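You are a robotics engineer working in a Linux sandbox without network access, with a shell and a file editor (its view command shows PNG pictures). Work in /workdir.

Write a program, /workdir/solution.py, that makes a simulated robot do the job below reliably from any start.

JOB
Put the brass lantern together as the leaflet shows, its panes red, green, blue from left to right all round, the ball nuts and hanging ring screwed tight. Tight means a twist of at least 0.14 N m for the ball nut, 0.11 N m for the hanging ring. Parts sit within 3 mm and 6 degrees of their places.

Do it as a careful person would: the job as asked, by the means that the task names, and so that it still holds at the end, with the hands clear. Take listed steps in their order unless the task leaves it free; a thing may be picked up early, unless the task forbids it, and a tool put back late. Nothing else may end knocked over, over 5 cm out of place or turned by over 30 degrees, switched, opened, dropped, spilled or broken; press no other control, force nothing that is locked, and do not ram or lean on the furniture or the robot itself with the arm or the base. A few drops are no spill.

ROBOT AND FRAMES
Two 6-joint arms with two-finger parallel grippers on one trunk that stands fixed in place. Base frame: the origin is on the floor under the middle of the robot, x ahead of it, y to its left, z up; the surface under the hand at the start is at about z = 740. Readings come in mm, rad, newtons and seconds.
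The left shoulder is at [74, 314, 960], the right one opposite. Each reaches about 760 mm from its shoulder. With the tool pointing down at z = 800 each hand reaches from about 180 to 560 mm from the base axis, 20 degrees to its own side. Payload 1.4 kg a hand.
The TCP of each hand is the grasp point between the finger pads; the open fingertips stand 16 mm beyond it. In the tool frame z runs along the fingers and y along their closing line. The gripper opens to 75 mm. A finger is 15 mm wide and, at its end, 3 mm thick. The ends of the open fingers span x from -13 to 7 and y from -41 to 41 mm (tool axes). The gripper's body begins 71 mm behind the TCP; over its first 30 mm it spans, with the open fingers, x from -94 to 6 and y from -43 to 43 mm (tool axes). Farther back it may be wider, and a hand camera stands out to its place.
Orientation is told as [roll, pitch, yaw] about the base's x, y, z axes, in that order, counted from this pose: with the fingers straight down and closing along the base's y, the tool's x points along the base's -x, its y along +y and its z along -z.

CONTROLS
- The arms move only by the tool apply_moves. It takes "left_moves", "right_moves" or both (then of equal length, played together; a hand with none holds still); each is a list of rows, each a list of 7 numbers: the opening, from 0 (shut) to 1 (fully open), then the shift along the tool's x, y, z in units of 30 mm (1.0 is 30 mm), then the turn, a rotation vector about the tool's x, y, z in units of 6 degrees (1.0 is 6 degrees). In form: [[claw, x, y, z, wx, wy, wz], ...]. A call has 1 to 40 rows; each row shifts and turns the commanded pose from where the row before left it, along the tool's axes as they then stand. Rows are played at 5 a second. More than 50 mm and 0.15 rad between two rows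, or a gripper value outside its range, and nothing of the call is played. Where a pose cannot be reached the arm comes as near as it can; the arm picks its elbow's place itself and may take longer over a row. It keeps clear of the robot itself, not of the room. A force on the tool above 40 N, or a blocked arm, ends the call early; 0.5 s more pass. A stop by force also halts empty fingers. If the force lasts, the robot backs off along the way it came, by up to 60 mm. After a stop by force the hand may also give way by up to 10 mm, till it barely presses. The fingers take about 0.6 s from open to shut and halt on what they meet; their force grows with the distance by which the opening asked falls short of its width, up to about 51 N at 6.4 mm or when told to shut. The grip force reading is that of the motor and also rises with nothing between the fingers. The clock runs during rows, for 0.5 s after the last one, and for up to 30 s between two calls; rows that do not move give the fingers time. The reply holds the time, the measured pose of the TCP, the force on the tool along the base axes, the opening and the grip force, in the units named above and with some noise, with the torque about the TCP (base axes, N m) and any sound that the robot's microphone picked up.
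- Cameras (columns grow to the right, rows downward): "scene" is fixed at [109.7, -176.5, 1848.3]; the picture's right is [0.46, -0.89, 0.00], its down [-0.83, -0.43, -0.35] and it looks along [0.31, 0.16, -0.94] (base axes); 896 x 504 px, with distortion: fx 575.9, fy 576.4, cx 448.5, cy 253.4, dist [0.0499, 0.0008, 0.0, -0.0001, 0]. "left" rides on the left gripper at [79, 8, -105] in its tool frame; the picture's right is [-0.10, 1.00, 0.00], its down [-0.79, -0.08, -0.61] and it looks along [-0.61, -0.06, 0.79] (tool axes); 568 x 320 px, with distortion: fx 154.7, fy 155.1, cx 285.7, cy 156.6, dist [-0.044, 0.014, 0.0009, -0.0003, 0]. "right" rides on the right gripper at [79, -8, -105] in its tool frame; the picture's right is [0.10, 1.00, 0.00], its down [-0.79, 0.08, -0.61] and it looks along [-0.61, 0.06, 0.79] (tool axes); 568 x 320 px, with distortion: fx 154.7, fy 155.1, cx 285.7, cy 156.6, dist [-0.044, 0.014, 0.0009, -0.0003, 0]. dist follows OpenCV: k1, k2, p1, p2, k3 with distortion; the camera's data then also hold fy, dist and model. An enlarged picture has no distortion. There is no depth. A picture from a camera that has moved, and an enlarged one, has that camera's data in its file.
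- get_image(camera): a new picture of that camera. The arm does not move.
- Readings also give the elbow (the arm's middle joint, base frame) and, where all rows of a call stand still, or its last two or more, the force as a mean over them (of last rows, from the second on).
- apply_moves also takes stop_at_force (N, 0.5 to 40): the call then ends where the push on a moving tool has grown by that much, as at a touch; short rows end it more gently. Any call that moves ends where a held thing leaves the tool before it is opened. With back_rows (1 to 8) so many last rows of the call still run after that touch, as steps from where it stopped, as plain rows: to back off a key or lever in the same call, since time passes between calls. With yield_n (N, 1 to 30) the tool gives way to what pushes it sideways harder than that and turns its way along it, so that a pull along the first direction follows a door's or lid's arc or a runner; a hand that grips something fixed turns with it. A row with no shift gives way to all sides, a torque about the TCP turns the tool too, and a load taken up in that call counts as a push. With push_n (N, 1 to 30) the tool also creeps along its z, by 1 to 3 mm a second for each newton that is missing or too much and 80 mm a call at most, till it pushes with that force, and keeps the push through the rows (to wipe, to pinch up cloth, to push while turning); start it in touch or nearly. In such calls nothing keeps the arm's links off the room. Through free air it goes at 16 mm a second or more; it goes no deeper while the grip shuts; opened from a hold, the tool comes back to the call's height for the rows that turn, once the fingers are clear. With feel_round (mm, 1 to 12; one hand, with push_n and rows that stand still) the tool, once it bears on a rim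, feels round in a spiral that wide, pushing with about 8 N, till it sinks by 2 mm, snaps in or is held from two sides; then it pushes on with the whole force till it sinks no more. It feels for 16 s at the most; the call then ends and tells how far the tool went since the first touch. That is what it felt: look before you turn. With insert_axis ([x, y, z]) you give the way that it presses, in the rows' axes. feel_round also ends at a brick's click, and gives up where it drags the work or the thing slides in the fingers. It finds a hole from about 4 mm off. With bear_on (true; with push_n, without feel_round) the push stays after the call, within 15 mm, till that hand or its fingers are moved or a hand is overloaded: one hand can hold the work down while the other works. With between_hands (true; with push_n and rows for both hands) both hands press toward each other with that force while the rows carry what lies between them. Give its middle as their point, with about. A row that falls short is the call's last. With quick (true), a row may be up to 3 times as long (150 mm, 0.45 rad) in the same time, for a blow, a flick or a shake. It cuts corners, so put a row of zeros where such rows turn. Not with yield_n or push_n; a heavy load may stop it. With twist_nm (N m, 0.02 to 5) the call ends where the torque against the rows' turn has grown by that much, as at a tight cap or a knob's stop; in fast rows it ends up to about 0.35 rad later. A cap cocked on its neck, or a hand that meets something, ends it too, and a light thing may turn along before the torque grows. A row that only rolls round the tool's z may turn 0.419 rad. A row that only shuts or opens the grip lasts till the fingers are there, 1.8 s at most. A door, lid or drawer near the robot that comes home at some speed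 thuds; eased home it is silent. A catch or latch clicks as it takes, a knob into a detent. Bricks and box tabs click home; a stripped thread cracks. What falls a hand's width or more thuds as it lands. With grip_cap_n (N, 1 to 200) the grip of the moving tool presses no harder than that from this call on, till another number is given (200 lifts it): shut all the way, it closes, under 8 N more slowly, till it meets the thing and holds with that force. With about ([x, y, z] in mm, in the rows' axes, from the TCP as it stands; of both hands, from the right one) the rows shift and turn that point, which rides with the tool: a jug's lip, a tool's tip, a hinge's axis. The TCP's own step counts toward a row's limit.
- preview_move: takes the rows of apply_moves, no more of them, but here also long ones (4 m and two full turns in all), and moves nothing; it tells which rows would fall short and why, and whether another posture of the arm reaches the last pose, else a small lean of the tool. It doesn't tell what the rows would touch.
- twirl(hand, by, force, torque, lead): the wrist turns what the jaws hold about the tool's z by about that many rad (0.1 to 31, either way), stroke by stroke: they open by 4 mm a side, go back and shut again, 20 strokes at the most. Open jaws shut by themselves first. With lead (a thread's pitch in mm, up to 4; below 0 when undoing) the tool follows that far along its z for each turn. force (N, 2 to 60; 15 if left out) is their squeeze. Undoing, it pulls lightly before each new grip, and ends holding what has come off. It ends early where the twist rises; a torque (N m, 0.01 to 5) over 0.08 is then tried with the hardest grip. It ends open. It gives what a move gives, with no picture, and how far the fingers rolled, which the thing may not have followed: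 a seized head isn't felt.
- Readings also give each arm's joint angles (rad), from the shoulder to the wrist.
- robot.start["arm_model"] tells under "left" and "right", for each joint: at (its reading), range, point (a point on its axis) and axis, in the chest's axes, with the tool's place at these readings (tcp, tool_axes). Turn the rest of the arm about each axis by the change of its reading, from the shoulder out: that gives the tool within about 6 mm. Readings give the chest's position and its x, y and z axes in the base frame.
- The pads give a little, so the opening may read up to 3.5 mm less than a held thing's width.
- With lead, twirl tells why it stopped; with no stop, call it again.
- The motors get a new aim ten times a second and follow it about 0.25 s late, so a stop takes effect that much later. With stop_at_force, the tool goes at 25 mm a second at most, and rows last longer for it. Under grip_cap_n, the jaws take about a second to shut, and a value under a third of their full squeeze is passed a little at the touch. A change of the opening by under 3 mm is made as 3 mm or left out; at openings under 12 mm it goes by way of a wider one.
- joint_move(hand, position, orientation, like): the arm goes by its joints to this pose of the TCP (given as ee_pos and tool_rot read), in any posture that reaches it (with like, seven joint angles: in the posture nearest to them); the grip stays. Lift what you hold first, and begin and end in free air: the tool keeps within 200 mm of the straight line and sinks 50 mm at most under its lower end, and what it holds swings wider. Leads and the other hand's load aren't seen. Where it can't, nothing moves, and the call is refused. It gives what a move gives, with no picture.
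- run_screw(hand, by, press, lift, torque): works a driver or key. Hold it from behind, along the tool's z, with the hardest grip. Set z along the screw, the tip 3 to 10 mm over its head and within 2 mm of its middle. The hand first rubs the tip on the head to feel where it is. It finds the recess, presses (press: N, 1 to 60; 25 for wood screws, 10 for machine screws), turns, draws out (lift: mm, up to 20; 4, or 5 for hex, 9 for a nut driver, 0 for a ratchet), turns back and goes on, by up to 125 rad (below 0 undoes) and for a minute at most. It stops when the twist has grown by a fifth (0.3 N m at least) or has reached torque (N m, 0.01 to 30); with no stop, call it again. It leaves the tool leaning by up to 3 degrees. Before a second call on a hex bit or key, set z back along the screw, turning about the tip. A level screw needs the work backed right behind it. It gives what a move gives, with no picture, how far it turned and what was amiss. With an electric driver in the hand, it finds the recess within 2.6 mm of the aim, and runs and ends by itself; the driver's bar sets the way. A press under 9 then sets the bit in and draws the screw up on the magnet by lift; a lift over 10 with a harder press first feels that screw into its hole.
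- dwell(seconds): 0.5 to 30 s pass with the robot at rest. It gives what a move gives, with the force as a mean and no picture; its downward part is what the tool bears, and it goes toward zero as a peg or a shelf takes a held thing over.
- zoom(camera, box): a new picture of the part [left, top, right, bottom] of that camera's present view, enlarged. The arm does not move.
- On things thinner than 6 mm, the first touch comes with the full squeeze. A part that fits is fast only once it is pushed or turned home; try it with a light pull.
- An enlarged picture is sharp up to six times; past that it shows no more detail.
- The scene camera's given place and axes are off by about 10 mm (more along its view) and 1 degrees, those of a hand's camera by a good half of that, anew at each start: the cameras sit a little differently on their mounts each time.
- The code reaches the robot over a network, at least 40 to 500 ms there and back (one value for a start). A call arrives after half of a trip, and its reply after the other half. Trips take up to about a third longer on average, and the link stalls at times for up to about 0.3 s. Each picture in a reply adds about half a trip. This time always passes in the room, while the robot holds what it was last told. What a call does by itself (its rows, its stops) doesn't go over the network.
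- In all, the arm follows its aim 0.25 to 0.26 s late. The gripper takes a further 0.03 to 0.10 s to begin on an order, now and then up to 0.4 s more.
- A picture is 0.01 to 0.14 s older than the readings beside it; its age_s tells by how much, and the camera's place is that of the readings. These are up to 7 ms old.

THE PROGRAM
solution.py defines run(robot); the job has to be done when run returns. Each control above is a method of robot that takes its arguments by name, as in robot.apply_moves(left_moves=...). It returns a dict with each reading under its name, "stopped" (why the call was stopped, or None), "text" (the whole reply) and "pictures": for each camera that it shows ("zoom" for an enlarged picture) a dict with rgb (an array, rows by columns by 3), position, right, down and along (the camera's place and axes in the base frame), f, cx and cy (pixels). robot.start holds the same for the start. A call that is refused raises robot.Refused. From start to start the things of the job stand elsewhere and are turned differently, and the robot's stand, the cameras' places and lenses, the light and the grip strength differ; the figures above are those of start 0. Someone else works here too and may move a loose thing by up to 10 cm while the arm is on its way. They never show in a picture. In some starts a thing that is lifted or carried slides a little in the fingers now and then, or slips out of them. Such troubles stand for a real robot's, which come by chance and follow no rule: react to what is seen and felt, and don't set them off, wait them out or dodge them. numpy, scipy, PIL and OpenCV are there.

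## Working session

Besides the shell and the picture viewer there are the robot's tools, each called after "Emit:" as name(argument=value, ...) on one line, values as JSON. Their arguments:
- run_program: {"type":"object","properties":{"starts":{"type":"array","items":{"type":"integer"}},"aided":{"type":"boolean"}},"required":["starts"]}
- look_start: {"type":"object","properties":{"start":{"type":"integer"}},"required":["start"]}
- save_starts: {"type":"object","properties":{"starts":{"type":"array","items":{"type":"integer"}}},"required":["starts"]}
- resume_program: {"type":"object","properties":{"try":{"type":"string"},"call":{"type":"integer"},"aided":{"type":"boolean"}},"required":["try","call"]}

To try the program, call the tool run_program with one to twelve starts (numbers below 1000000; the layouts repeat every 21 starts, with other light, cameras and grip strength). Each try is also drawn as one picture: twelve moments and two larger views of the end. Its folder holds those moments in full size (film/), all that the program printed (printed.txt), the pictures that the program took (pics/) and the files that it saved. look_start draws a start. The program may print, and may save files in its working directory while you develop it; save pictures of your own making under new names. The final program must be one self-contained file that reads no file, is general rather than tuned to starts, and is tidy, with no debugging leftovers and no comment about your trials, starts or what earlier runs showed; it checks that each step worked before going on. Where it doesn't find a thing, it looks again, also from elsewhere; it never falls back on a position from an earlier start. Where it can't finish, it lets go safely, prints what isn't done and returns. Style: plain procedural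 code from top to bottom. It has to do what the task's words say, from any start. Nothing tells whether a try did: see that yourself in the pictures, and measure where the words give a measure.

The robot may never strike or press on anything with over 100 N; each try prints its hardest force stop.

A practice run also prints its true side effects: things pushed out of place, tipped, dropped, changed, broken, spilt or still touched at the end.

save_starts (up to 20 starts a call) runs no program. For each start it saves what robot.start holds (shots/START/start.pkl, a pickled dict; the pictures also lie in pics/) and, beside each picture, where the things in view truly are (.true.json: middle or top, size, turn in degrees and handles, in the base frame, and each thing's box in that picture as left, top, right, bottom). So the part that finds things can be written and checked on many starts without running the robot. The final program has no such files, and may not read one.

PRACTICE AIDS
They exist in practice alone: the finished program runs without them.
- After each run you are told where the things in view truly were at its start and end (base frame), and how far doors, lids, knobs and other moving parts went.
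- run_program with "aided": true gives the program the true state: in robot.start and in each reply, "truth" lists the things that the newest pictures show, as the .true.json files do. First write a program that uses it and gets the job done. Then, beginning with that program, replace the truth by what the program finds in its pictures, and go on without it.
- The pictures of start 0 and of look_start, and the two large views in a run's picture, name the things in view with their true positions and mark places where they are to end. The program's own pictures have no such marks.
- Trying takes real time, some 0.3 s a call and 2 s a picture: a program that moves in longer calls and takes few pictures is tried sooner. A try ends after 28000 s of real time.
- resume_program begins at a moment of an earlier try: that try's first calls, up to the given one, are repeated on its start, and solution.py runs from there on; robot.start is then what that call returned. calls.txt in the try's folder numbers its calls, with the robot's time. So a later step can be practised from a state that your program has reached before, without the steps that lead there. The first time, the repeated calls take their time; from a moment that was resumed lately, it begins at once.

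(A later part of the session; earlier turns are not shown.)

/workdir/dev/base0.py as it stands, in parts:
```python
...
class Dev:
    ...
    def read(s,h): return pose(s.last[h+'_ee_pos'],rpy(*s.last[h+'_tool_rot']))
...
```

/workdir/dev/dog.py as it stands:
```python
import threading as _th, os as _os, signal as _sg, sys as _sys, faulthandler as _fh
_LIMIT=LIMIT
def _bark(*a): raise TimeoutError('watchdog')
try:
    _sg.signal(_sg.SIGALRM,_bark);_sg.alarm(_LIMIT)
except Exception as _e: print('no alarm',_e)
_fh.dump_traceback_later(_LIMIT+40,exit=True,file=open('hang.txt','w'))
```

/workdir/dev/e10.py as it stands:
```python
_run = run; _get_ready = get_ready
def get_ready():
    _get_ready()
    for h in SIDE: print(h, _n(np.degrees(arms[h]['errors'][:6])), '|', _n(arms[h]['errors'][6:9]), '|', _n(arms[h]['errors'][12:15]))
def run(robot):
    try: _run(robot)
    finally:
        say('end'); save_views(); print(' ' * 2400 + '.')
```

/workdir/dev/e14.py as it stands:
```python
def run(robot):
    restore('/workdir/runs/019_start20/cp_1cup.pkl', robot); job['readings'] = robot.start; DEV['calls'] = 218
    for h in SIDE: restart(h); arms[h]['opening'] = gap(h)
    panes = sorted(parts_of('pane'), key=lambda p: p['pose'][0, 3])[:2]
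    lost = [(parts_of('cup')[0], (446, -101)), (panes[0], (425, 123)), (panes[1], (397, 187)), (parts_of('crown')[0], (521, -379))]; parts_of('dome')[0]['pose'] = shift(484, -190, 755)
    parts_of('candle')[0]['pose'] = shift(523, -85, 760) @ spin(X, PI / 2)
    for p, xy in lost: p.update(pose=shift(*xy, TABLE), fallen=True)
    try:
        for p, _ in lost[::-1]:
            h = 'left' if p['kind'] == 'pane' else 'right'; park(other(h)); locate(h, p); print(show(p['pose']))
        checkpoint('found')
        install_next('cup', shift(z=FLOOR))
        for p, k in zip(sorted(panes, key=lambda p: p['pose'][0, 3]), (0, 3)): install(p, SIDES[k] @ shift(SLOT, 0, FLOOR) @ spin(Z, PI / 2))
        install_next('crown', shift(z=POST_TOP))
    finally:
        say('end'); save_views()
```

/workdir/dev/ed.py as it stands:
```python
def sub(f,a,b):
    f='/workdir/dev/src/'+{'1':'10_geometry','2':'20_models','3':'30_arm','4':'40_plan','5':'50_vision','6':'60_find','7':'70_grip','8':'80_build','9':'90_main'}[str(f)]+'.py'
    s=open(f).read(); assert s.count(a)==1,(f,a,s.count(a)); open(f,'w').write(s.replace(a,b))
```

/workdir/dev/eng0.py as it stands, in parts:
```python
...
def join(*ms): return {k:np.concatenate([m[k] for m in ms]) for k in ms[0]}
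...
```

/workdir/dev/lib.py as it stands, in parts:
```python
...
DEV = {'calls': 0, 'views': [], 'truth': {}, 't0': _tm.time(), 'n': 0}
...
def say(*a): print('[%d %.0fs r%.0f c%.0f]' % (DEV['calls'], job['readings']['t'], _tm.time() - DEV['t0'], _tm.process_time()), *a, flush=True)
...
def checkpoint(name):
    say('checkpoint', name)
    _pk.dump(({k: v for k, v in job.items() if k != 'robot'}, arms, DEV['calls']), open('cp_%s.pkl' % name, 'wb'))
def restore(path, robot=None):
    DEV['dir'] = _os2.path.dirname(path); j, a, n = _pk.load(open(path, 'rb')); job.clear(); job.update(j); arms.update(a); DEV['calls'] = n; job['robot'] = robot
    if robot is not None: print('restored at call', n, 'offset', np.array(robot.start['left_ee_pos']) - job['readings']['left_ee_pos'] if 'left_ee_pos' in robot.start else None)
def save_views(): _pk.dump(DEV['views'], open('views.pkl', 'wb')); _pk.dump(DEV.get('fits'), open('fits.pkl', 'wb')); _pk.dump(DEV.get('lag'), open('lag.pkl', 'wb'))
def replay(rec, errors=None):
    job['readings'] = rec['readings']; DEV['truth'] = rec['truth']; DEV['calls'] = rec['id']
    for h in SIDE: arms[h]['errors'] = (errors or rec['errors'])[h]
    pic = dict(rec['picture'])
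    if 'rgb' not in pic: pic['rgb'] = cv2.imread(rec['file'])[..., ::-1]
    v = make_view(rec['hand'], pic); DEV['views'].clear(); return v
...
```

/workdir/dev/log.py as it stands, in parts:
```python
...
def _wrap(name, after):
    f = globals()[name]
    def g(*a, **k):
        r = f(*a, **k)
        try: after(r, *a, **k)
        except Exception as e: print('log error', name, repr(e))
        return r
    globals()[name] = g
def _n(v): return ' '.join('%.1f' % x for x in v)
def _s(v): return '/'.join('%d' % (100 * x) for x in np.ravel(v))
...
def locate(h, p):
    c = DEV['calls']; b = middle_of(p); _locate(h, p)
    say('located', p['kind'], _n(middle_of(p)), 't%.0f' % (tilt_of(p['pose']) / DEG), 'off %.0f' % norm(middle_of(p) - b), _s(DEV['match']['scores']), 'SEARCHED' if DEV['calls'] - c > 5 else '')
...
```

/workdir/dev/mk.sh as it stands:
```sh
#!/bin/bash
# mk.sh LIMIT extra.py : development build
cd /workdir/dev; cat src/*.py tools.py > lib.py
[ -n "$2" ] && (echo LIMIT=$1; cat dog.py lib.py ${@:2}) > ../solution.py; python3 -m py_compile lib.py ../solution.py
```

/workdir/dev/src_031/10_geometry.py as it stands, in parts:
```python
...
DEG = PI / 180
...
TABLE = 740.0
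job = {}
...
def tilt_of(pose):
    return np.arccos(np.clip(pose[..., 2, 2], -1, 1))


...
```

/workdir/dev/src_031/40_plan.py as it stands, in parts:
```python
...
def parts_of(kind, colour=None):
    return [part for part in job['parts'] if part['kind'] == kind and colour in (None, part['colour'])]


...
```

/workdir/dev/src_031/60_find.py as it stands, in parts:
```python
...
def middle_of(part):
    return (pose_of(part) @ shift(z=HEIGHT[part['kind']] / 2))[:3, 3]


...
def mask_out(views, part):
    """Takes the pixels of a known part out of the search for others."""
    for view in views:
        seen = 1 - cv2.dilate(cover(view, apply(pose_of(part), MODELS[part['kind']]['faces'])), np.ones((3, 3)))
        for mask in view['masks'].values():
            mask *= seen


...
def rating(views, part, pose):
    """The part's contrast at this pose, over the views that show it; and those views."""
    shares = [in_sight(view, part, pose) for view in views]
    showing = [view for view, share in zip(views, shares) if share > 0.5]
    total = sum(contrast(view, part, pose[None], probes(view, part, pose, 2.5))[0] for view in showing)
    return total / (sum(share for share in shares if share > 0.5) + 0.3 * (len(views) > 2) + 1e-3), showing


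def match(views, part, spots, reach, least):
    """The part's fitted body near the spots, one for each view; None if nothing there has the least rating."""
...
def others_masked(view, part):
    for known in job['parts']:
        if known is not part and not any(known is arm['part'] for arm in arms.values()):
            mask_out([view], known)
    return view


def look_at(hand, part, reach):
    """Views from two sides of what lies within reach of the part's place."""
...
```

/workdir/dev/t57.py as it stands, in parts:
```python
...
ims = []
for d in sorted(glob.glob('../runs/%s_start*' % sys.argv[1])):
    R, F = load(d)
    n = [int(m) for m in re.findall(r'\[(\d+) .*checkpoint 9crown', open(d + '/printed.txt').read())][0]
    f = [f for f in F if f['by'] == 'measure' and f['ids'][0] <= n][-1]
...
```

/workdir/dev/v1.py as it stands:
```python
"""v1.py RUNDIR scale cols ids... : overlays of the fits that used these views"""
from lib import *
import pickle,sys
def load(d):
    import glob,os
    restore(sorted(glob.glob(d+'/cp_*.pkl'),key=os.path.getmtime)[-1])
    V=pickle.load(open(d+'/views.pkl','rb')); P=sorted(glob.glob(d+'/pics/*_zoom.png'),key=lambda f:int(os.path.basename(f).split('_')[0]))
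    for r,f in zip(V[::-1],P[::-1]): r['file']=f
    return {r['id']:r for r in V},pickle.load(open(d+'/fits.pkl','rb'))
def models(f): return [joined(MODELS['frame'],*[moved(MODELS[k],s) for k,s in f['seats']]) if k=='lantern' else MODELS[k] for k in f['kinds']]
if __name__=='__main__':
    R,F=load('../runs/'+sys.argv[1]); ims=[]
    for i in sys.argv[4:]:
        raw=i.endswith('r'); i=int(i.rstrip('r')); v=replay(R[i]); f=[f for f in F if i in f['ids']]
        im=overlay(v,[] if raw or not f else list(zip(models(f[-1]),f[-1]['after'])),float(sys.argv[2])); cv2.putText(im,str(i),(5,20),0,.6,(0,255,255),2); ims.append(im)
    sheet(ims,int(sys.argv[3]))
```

View /tmp/b.png

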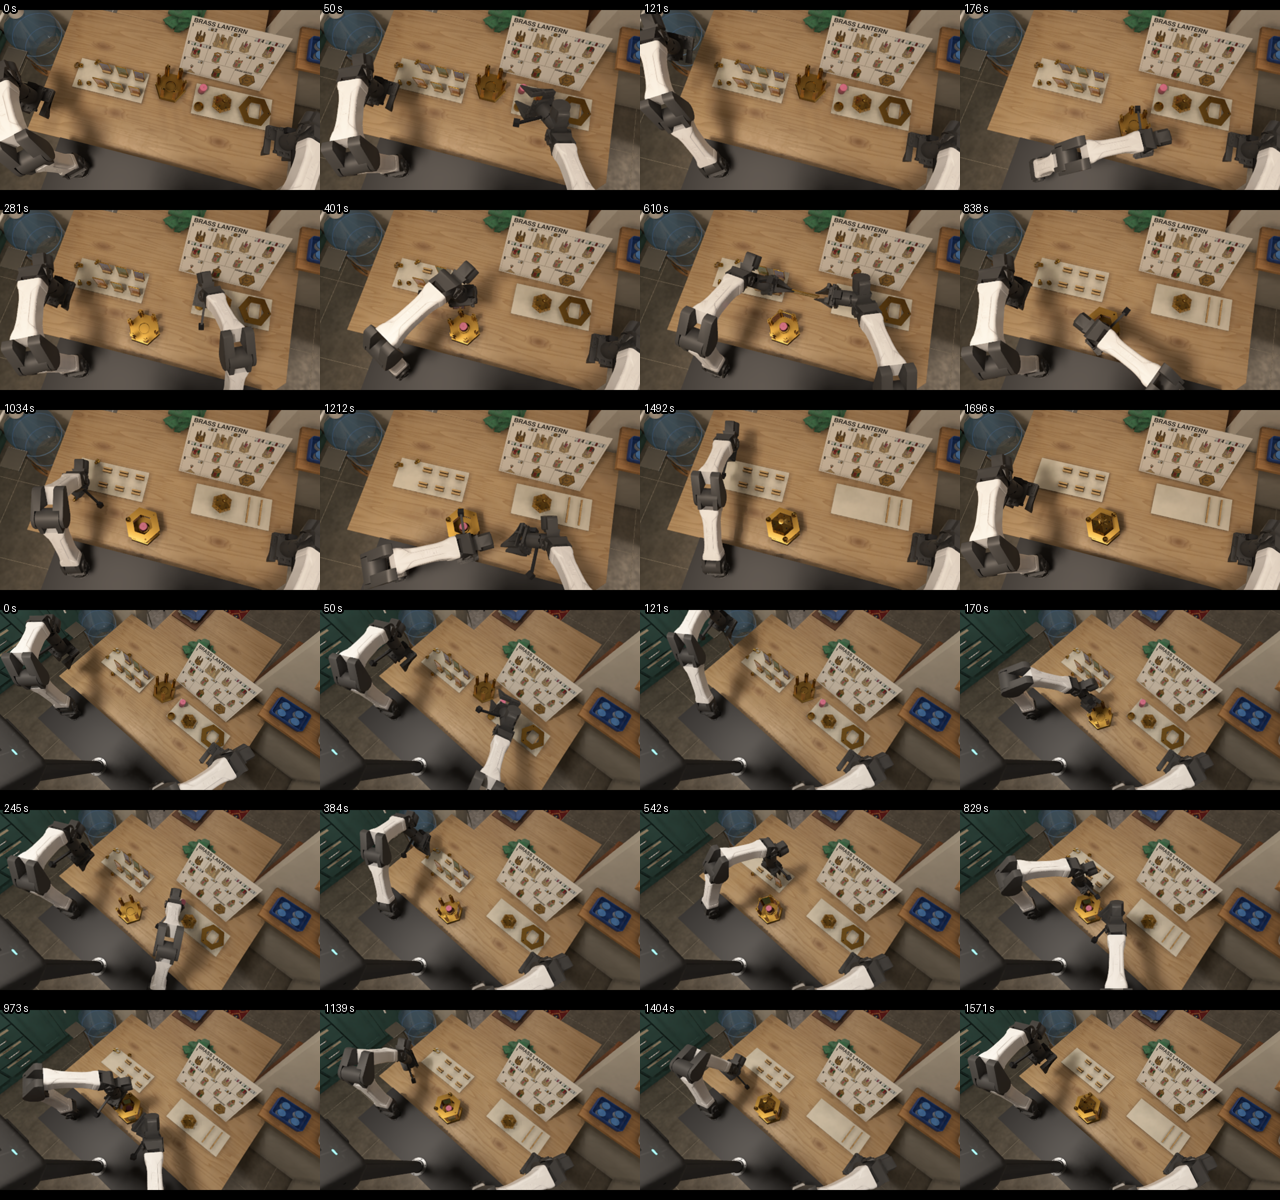

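```bash
cd /workdir/dev; cat > t58.py <<'E'
"""ring model on nut close-ups, and nut then ring model on ring close-ups"""
import sys, re, glob
from v1 import *
for d in sorted(glob.glob('../runs/%s_start*' % sys.argv[1]))[int(sys.argv[2])::2]:
    R, F = load(d); T = open(d + '/printed.txt').read(); out = []
    for m in re.finditer(r'\[(\d+) [^\]]*\] checkpoint (\d+)(nut|ring)\n\[(\d+) [^\]]*\] located (\w+) (\S+) (\S+) (\S+) t(\d+)', T):
        restore(d + '/cp_%s%s.pkl' % (m[2], m[3])); a, b = int(m[1]), int(m[4]); mid = np.array([float(m[i]) for i in (6, 7, 8)])
        ids = [i for i in R if a < i <= b][-2:]
        kind = m[3]; ring = parts_of('ring')[0]
        own = min([p for p in parts_of(kind) if 'seat' not in p], key=lambda p: norm(middle_of(p) - mid))
        views = [others_masked(replay(R[i]), own) for i in ids]
        nut = {'kind': 'nut', 'colour': 'brass'}
        fn = match(views, nut, [mid] * 2, 25, 0.45); fr = match(views, ring, [mid] * 2, 25, 0.3)
        s = lambda f, p: '-' if f is None else '%.2f/%.2f' % (f['score'], rating(views, p, f['pose'])[0])
        out.append('%s: nut %s ring %s d %s' % (kind, s(fn, nut), s(fr, ring), '%.0f' % norm((fn['pose'] - fr['pose'])[:3, 3]) if fn and fr else '-'))
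    print(d[-3:], ' | '.join(out), flush=True)
E
bash mk.sh; (OMP_NUM_THREADS=1 timeout 400 python3 t58.py 031 0 > /tmp/o1 2>&1 &  OMP_NUM_THREADS=1 timeout 400 python3 t58.py 031 1 > /tmp/o2 2>&1; wait); cat /tmp/o1 /tmp/o2
```

```text
137 nut: nut 0.69/0.88 ring 0.18/0.31 d 12 | nut: nut 0.71/0.82 ring 0.25/0.37 d 16 | nut: nut 0.70/0.80 ring 0.24/0.37 d 13 | ring: nut 0.59/0.58 ring 0.63/0.80 d 3
139 nut: nut 0.68/0.94 ring 0.25/0.47 d 14 | nut: nut 0.66/0.96 ring 0.23/0.51 d 16 | nut: nut 0.67/0.94 ring 0.30/0.40 d 3 | ring: nut 0.43/0.63 ring 0.65/0.78 d 4
141 nut: nut 0.67/0.91 ring 0.26/0.40 d 1 | nut: nut 0.66/0.92 ring 0.29/0.29 d 1 | nut: nut 0.66/0.92 ring 0.21/0.33 d 12 | ring: nut 0.37/0.66 ring 0.65/0.81 d 11
143 nut: nut 0.65/0.94 ring 0.30/0.37 d 0 | nut: nut 0.64/0.88 ring 0.24/0.33 d 11 | nut: nut 0.65/0.95 ring 0.23/0.43 d 18 | ring: nut 0.58/0.69 ring 0.61/0.80 d 2
145 nut: nut 0.62/0.80 ring 0.33/0.00 d 24 | nut: nut 0.65/0.90 ring - d - | nut: nut 0.62/0.82 ring 0.22/0.40 d 22 | ring: nut 0.49/0.59 ring 0.56/0.53 d 5
147 nut: nut 0.66/0.95 ring 0.22/0.43 d 12 | nut: nut 0.66/0.97 ring 0.29/0.38 d 1 | nut: nut 0.68/0.80 ring 0.32/0.44 d 2 | ring: nut 0.58/0.59 ring 0.64/0.88 d 1
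138 nut: nut 0.66/0.93 ring 0.28/0.40 d 2 | nut: nut 0.65/0.91 ring 0.27/0.35 d 1 | nut: nut 0.61/0.91 ring 0.21/0.42 d 21 | ring: nut 0.57/0.52 ring 0.66/0.52 d 4
140 nut: nut 0.66/0.91 ring 0.28/0.37 d 13 | nut: nut 0.66/0.94 ring 0.31/0.33 d 1 | nut: nut 0.65/0.92 ring 0.25/0.41 d 25 | ring: nut 0.58/0.58 ring 0.62/0.72 d 3
142 nut: nut 0.67/0.95 ring 0.19/0.38 d 12 | nut: nut 0.67/0.84 ring 0.19/0.38 d 4 | nut: nut 0.65/0.93 ring 0.28/0.50 d 11 | ring: nut 0.58/0.63 ring 0.61/0.67 d 4
144 nut: nut 0.68/0.86 ring 0.27/0.30 d 2 | nut: nut 0.65/0.94 ring 0.28/0.30 d 1 | nut: nut 0.67/0.88 ring 0.32/0.52 d 13 | ring: nut 0.56/0.57 ring 0.64/0.78 d 2
146 nut: nut 0.69/0.77 ring 0.22/0.41 d 3 | nut: nut 0.66/0.94 ring 0.25/0.32 d 5 | nut: nut 0.68/0.92 ring 0.20/0.39 d 15 | ring: nut 0.43/0.76 ring 0.61/0.76 d 14
148 nut: nut 0.66/0.93 ring 0.30/0.39 d 0 | nut: nut 0.65/0.91 ring 0.19/0.33 d 2 | nut: nut 0.68/0.81 ring 0.28/0.41 d 7 | ring: nut 0.50/0.74 ring 0.64/0.85 d 3
```

```bash
cd /workdir/dev; cat > p62.py <<'E'
from ed import sub
sub(6, '''def sight_part(hand, part, reach, least):
    """Looks for the part within reach of its place, and notes where it is. Tells whether it showed clearly."""
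    kind, views = part['kind'], look_at(hand, part, reach)
''', '''def is_ring(views, nut):
    """Tells whether the ring, whose foot is like a nut's, was taken for this nut. If so, the two change places."""
    ring = parts_of('ring')[0]
    found = match(views, ring, [middle_of(nut)] * 2, 30, 0.35)
    if found is None or found['score'] < 0.46 or norm(middle_of({**ring, **found}) - middle_of(ring)) < 18:
        return False
    ring['pose'], nut['pose'] = found['pose'], ring['pose']
    return True


def sight_part(hand, part, reach, least):
    """Looks for the part within reach of its place, and notes where it is. Tells whether it showed clearly."""
    kind, views = part['kind'], look_at(hand, part, reach)
    if kind == 'nut' and reach == 25 and is_ring(views, part):
        return False
''')
E
python3 p62.py; cat > e19.py <<'E'
_wrap('is_ring', lambda r, v, n: say('is_ring', r, DEV['match'] and _s(DEV['match']['scores'])))
_survey = survey
def survey(spots, side, parts, least):
    checkpoint('s%d' % DEV['calls']); r = _survey(spots, side, parts, least)
    say('survey missing', [p['kind'] for p in r], [(p['kind'], _n(middle_of(p))) for p in job['parts'] if p['kind'] in ('nut', 'ring')]); return r
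def fetch_frame(): pass
def assemble():
    checkpoint('z'); save_views()
    for p in parts_of('nut') + parts_of('ring'): locate('left', p)
E
bash mk.sh 900 log.py e10.py e19.py
```

```text
(no output)
```

Emit:
run_program(starts=[149])

```text
start 149: the program ran to its end; ended at 189 s after 94 calls; force stops 0; side effects: none; picture: runs/033_start149/film.png
truly, at the start (base frame, mm): lantern frame middle [530.0, -70.0, 818.0], turned -90.0 degrees; lantern pane middle [455.0, 260.0, 803.0], turned -90.0 degrees; lantern pane middle [455.0, 175.0, 803.0], turned -90.0 degrees; lantern pane middle [535.0, 260.0, 803.0], turned -90.0 degrees; lantern pane middle [455.0, 90.0, 803.0], turned -90.0 degrees; lantern pane middle [535.0, 175.0, 803.0], turned -90.0 degrees; lantern pane middle [535.0, 90.0, 803.0], turned -90.0 degrees; candle cup middle [454.0, -217.0, 760.0], turned -89.0 degrees; lantern candle middle [540.0, -215.0, 780.0], turned -89.0 degrees; crown plate middle [502.0, -484.0, 760.0], turned -89.0 degrees; lantern dome middle [499.0, -323.0, 795.0], turned -59.0 degrees; ball nut middle [468.0, 341.0, 759.0], turned -87.0 degrees; ball nut middle [423.0, 367.0, 759.0], turned -90.0 degrees; ball nut middle [602.0, 335.0, 751.0], turned 26.0 degrees; hanging ring middle [569.0, 378.0, 755.0], turned 145.0 degrees; lantern parts board middle [500.0, -376.0, 748.0], turned -89.0 degrees
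truly, at the end (base frame, mm): lantern frame middle [530.0, -70.0, 818.0], turned -90.0 degrees; lantern pane middle [455.0, 260.0, 803.0], turned -90.0 degrees; lantern pane middle [455.0, 175.0, 803.0], turned -90.0 degrees; lantern pane middle [535.0, 260.0, 803.0], turned -90.0 degrees; lantern pane middle [455.0, 90.0, 803.0], turned -90.0 degrees; lantern pane middle [535.0, 175.0, 803.0], turned -90.0 degrees; lantern pane middle [535.0, 90.0, 803.0], turned -90.0 degrees; candle cup middle [454.0, -217.0, 760.0], turned -89.0 degrees; lantern candle middle [540.0, -215.0, 780.0], turned -89.0 degrees; crown plate middle [502.0, -484.0, 760.0], turned -89.0 degrees; lantern dome middle [499.0, -323.0, 795.0], turned -59.0 degrees; ball nut middle [468.0, 341.0, 759.0], turned -87.0 degrees; ball nut middle [423.0, 367.0, 759.0], turned -90.0 degrees; ball nut middle [602.0, 335.0, 751.0], turned 26.0 degrees; hanging ring middle [569.0, 378.0, 755.0], turned 145.0 degrees; lantern parts board middle [500.0, -376.0, 748.0], turned -89.0 degrees
truly, parts that move: water pump slides from 0 (shut) to 24 (open) mm: -0 at the start, -0 to -0 on the way, -0 at the end
ated ring 557.6 386.9 754.3 t105 off 5 57/60 
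The lantern is put together.
[94 189s r258 c40] end
                                                                                                                                                                                                                                                                                                                                                                                                                                                                                                                                                                                                                                                                                                                                                                                                                                                                                                                                                                                                                                                                                                                                                                                                                                                                                                                                                                                                                                                                                                                                                                                                                                                                                                                                                                                                                                                                                                                                                                                                                                                                                                                                                                                                                                                                                                                                                                                                                                            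                                                    .
```

```bash
cd /workdir/dev; cut -c1-230 ../runs/033_start149/printed.txt
```

```text
[40 89s r121 c12] checkpoint s40
[58 110s r170 c31] survey missing ['ring'] [('nut', '591.7 345.5 750.9'), ('nut', '411.4 375.9 760.0'), ('nut', '460.0 349.7 756.2')]
[58 110s r170 c31] checkpoint s58
[76 150s r213 c36] survey missing [] [('nut', '591.7 345.5 750.9'), ('nut', '411.4 375.9 760.0'), ('nut', '460.0 349.7 756.2'), ('ring', '559.0 387.1 749.7')]
left -0.8 0.7 0.1 4.6 -0.9 -1.2 | 10.0 0.6 -0.4 | 6.8 2.8 12.5
right 0.7 0.2 0.6 -2.9 -0.8 -0.3 | -10.0 -0.6 2.7 | 2.7 3.8 6.1
[76 150s r213 c36] checkpoint z
[80 160s r225 c37] is_ring False 26/30
[80 160s r225 c37] located nut 593.1 345.5 751.2 t89 off 1 61/61 
[84 166s r234 c38] is_ring False 18/29
[84 166s r234 c38] located nut 411.0 373.7 760.4 t84 off 2 63/63 
[88 174s r244 c39] is_ring False 28/28
[88 174s r244 c39] located nut 457.2 347.8 758.3 t86 off 4 60/60 
[92 181s r252 c40] located ring 557.6 386.9 754.3 t105 off 5 57/60 
The lantern is put together.
[94 189s r258 c40] end
                                                                                                                                                                                                                                      
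```

```bash
cd /workdir/dev; cat > t59.py <<'E'
from v1 import *
d = '../runs/033_start149'; R, F = load(d); restore(d + '/cp_z.pkl')
ring, nut = parts_of('ring')[0], parts_of('nut')[0]
views = [replay(R[i]) for i in (90, 92)]
true_nut = nut['pose']; nut['pose'] = match(views, nut, [middle_of(ring)] * 2, 25, 0.2)['pose']; ring['pose'] = true_nut
views = [others_masked(replay(R[i]), nut) for i in (90, 92)]
print(is_ring(views, nut), middle_of(ring), middle_of(nut))
restore(d + '/cp_z.pkl'); ring = parts_of('ring')[0]; spots = [middle_of(p) for p in [ring] + parts_of('nut')]
for row in ((40, 58), (58, 76)):
    views = [replay(R[i]) for i in R if row[0] < i <= row[1]]
    for p in job['parts']:
        if p['kind'] not in ('nut', 'ring'): mask_out(views, p)
    for kind in ('ring', 'nut'):
        for s in spots:
            p = {'kind': kind, 'colour': 'brass'}; out = []
            for _ in range(3):
                f = match(views, p, [s] * len(views), 12, 0.1)
                out.append('-' if f is None else '%.2f/%.2f n%d t%.0f' % (f['score'], rating(views, p, f['pose'])[0], len(f['scores']), tilt_of(f['pose']) / DEG))
            print(row, kind, s.round(), out)
E
bash mk.sh; timeout 300 python3 t59.py
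```

```text
True [557.65 386.94 754.29] [591.68 345.48 750.94]
(40, 58) ring [559. 387. 750.] ['0.62/0.52 n4 t108', '0.59/0.48 n4 t112', '0.63/0.47 n4 t107']
(40, 58) ring [592. 345. 751.] ['0.42/0.26 n3 t16', '0.40/0.27 n3 t14', '0.41/0.31 n3 t20']
(40, 58) ring [411. 376. 760.] ['0.43/0.27 n3 t7', '0.37/0.29 n3 t8', '0.42/0.26 n3 t10']
(40, 58) ring [460. 350. 756.] ['0.40/0.30 n3 t18', '0.36/0.32 n3 t29', '0.42/0.25 n3 t27']
(40, 58) nut [559. 387. 750.] ['0.59/0.56 n4 t108', '0.62/0.54 n4 t101', '0.60/0.53 n4 t102']
(40, 58) nut [592. 345. 751.] ['0.58/0.57 n3 t93', '0.59/0.59 n3 t87', '0.57/0.59 n3 t88']
(40, 58) nut [411. 376. 760.] ['0.60/0.64 n3 t84', '0.61/0.63 n3 t85', '0.58/0.59 n3 t82']
(40, 58) nut [460. 350. 756.] ['0.59/0.60 n3 t92', '0.59/0.61 n3 t94', '0.59/0.60 n3 t94']
(58, 76) ring [559. 387. 750.] ['0.59/0.64 n2 t107', '0.58/0.53 n2 t111', '0.59/0.60 n2 t106']
(58, 76) ring [592. 345. 751.] ['0.39/0.49 n2 t117', '0.40/0.48 n2 t121', '0.43/0.41 n2 t95']
(58, 76) ring [411. 376. 760.] ['0.30/0.34 n1 t75', '0.28/0.37 n1 t82', '0.28/0.36 n1 t73']
(58, 76) ring [460. 350. 756.] ['-', '-', '-']
(58, 76) nut [559. 387. 750.] ['0.53/0.61 n2 t98', '0.53/0.66 n2 t100', '0.52/0.65 n2 t101']
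(58, 76) nut [592. 345. 751.] ['0.59/0.71 n2 t85', '0.58/0.70 n2 t86', '0.59/0.69 n2 t84']
(58, 76) nut [411. 376. 760.] ['0.47/0.56 n1 t91', '0.50/0.53 n1 t88', '0.42/0.57 n1 t95']
(58, 76) nut [460. 350. 756.] ['0.53/0.75 n1 t88', '0.55/0.74 n1 t88', '0.53/0.76 n1 t87']
```

```bash
cd /workdir/dev; cat > t60.py <<'E'
import glob, pickle, re, numpy as np
for d in sorted(glob.glob('../runs/0[123]*_start*')):
    if d[8:11] not in ('019', '021', '027', '030', '031'): continue
    try: F = pickle.load(open(d + '/fits.pkl', 'rb'))
    except Exception: continue
    n = [f['ids'][0] for f in F if f['by'] == 'grasp']
    n = n[0] if n else 999
    S = [f for f in F if f['by'] == 'match' and f['ids'][0] < n]
    last = max(max(f['ids']) for f in S); first = min(min(f['ids']) for f in S)
    r = [(max(f['ids']), round(f['scores'][0], 2)) for f in S if f['kinds'] == ['ring']]
    best = {}
    for i, s in r: k = (i - first) // 18; best[k] = max(best.get(k, 0), s)
    print(d[8:].replace('_start', '/'), 'rows', (last - first) // 18 + 1, {k: float(v) for k, v in best.items()}, end=' ; ')
E
python3 t60.py
```

```text
019/20 rows 1 {0: 0.64} ; 019/46 rows 1 {0: 0.65} ; 019/48 rows 1 {0: 0.67} ; 019/50 rows 1 {0: 0.66} ; 019/51 rows 1 {0: 0.68} ; 019/53 rows 3 {0: 0.65} ; 019/55 rows 1 {0: 0.64} ; 019/57 rows 1 {0: 0.67} ; 019/58 rows 1 {0: 0.66} ; 019/59 rows 1 {0: 0.66} ; 019/60 rows 1 {0: 0.68} ; 019/73 rows 1 {0: 0.68} ; 021/100 rows 1 {0: 0.65} ; 021/101 rows 1 {0: 0.67} ; 021/102 rows 1 {0: 0.68} ; 021/103 rows 1 {0: 0.65} ; 021/104 rows 2 {0: 0.64} ; 021/105 rows 1 {0: 0.65} ; 021/106 rows 1 {0: 0.6} ; 021/107 rows 1 {0: 0.64} ; 021/108 rows 1 {0: 0.62} ; 021/109 rows 1 {0: 0.68} ; 021/110 rows 1 {0: 0.63} ; 021/111 rows 1 {0: 0.66} ; 027/112 rows 1 {0: 0.68} ; 027/113 rows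 1 {0: 0.66} ; 027/114 rows 1 {0: 0.67} ; 027/115 rows 1 {0: 0.66} ; 027/116 rows 3 {0: 0.65} ; 027/117 rows 1 {0: 0.66} ; 027/118 rows 1 {0: 0.63} ; 027/119 rows 1 {0: 0.6} ; 027/120 rows 1 {0: 0.66} ; 027/121 rows 1 {0: 0.63} ; 027/122 rows 2 {0: 0.65} ; 027/123 rows 1 {0: 0.68} ; 030/124 rows 1 {0: 0.6} ; 030/125 rows 2 {0: 0.62} ; 030/126 rows 3 {0: 0.63} ; 030/127 rows 1 {0: 0.67} ; 030/128 rows 1 {0: 0.68} ; 030/129 rows 1 {0: 0.66} ; 030/130 rows 1 {0: 0.7} ; 030/131 rows 1 {0: 0.65} ; 030/132 rows 1 {0: 0.65} ; 030/133 rows 1 {0: 0.66} ; 030/134 rows 1 {0: 0.66} ; 030/136 rows 1 {0: 0.68} ; 031/137 rows 3 {0: 0.67} ; 031/138 rows 1 {0: 0.66} ; 031/139 rows 1 {0: 0.66} ; 031/140 rows 1 {0: 0.65} ; 031/141 rows 1 {0: 0.67} ; 031/142 rows 1 {0: 0.63} ; 031/143 rows 1 {0: 0.65} ; 031/144 rows 1 {0: 0.69} ; 031/145 rows 1 {0: 0.61} ; 031/146 rows 2 {0: 0.66} ; 031/147 rows 3 {0: 0.67} ; 031/148 rows 1 {0: 0.62} ; 
```

```bash
cd /workdir/dev; cat > p63.py <<'E'
from ed import sub
sub(6, '''        found = match(views, part, seen, 190, least)
        if found and found['score'] > 0.4:
''', '''        # The thin ring shows little colour, so its edges have to make up for that.
        thin = part['kind'] == 'ring'
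        found = match(views, part, seen, 190, least - 0.12 * thin)
        if found and found['score'] > (0.47 if thin else 0.4):
''')
E
python3 p63.py; bash mk.sh; cat > t61.py <<'E'
import glob, lib
from v1 import *
jobs = [('../runs/033_start149', s) for s in range(6)] + [(d, 0) for d in sorted(glob.glob('../runs/031_start*'))]
for d, seed in jobs[int(sys.argv[1])::2]:
    R, F = load(d); restore(d + ('/cp_z.pkl' if '033' in d else '/cp_1cup.pkl')); job['random'] = np.random.default_rng(seed)
    ids = sorted({i for f in F if f['by'] == 'match' for i in f['ids']}); first = ids[0]
    ids = [i for i in sorted(R) if i >= first - 2]; first = min(i for i in R if i > 30 and i >= first - 4 and R[i]['hand'] == 'right' and R[i]['picture']['along'][2] < -0.5 and i + 2 in R and i + 4 in R and i+16 in R)
    ids = [i for i in R if first <= i <= first + 16]
    old = {k: [middle_of(p) for p in parts_of(k)] for k in ('ring', 'nut')}
    small = parts_of('ring') + parts_of('nut'); job['parts'] = job['parts'][1:]
    it = iter(ids); lib.take_viewpoint = lambda *a, **k: True; lib.snap = lambda *a: replay(R[next(it)])
    spots = [np.array([490, y, TABLE + 30]) for y in range(-520, 561, 135)][-len(ids):]
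    miss = survey(spots, (-1, 0, 1.7), small, 0.45)
    print(d[-3:], seed, len(ids), 'missing', [p['kind'] for p in miss], [(p['kind'], round(min(norm(middle_of(p) - o) for o in old[p['kind']]))) for p in small if not any(p is m for m in miss)], flush=True)
E
(OMP_NUM_THREADS=1 timeout 400 python3 t61.py 0 > /tmp/o1 2>&1 &  OMP_NUM_THREADS=1 timeout 400 python3 t61.py 1 > /tmp/o2 2>&1; wait); cat /tmp/o1 /tmp/o2
```

```text
149 0 9 missing [] [('ring', 5), ('nut', 0), ('nut', 0), ('nut', 0)]
149 2 9 missing [] [('ring', 5), ('nut', 0), ('nut', 1), ('nut', 0)]
149 4 9 missing [] [('ring', 4), ('nut', 0), ('nut', 0), ('nut', 1)]
137 0 9 missing ['nut'] [('ring', 0), ('nut', 0), ('nut', 0)]
139 0 9 missing [] [('ring', 0), ('nut', 0), ('nut', 1), ('nut', 1)]
141 0 9 missing [] [('ring', 0), ('nut', 0), ('nut', 0), ('nut', 0)]
143 0 9 missing [] [('ring', 1), ('nut', 0), ('nut', 0), ('nut', 1)]
145 0 9 missing [] [('ring', 0), ('nut', 0), ('nut', 0), ('nut', 0)]
147 0 9 missing ['nut'] [('ring', 0), ('nut', 0), ('nut', 1)]
149 1 9 missing [] [('ring', 4), ('nut', 1), ('nut', 0), ('nut', 0)]
149 3 9 missing [] [('ring', 5), ('nut', 0), ('nut', 0), ('nut', 1)]
149 5 9 missing [] [('ring', 4), ('nut', 0), ('nut', 0), ('nut', 1)]
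138 0 9 missing [] [('ring', 0), ('nut', 0), ('nut', 0), ('nut', 1)]
140 0 9 missing [] [('ring', 0), ('nut', 0), ('nut', 0), ('nut', 0)]
142 0 9 missing [] [('ring', 0), ('nut', 0), ('nut', 0), ('nut', 0)]
144 0 9 missing [] [('ring', 1), ('nut', 1), ('nut', 0), ('nut', 1)]
146 0 9 missing ['nut'] [('ring', 1), ('nut', 0), ('nut', 0)]
148 0 9 missing [] [('ring', 0), ('nut', 0), ('nut', 0), ('nut', 0)]
```

```bash
cd /workdir/dev; rm -rf src_034; cp -r src src_034; cat src/*.py > ../solution.py; cd ..; python3 -m py_compile solution.py; wc -l solution.py; awk 'length>120' solution.py; diff solution.py runs/032_start149/solution.py; md5sum solution.py
```

```text
1969 solution.py
1093,1096c1093,1094
<         # The thin ring shows little colour, so its edges have to make up for that.
<         thin = part['kind'] == 'ring'
<         found = match(views, part, seen, 190, least - 0.12 * thin)
<         if found and found['score'] > (0.47 if thin else 0.4):
---
>         found = match(views, part, seen, 190, least)
>         if found and found['score'] > 0.4:
1146,1155d1143
< def is_ring(views, nut):
<     """Tells whether the ring, whose foot is like a nut's, was taken for this nut. If so, the two change places."""
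<     ring = parts_of('ring')[0]
<     found = match(views, ring, [middle_of(nut)] * 2, 30, 0.35)
<     if found is None or found['score'] < 0.46 or norm(middle_of({**ring, **found}) - middle_of(ring)) < 18:
<         return False
<     ring['pose'], nut['pose'] = found['pose'], ring['pose']
<     return True
< 
< 
1159,1160d1146
<     if kind == 'nut' and reach == 25 and is_ring(views, part):
<         return False
76bbcdc406b36902b008b07e3683346e  solution.py
```

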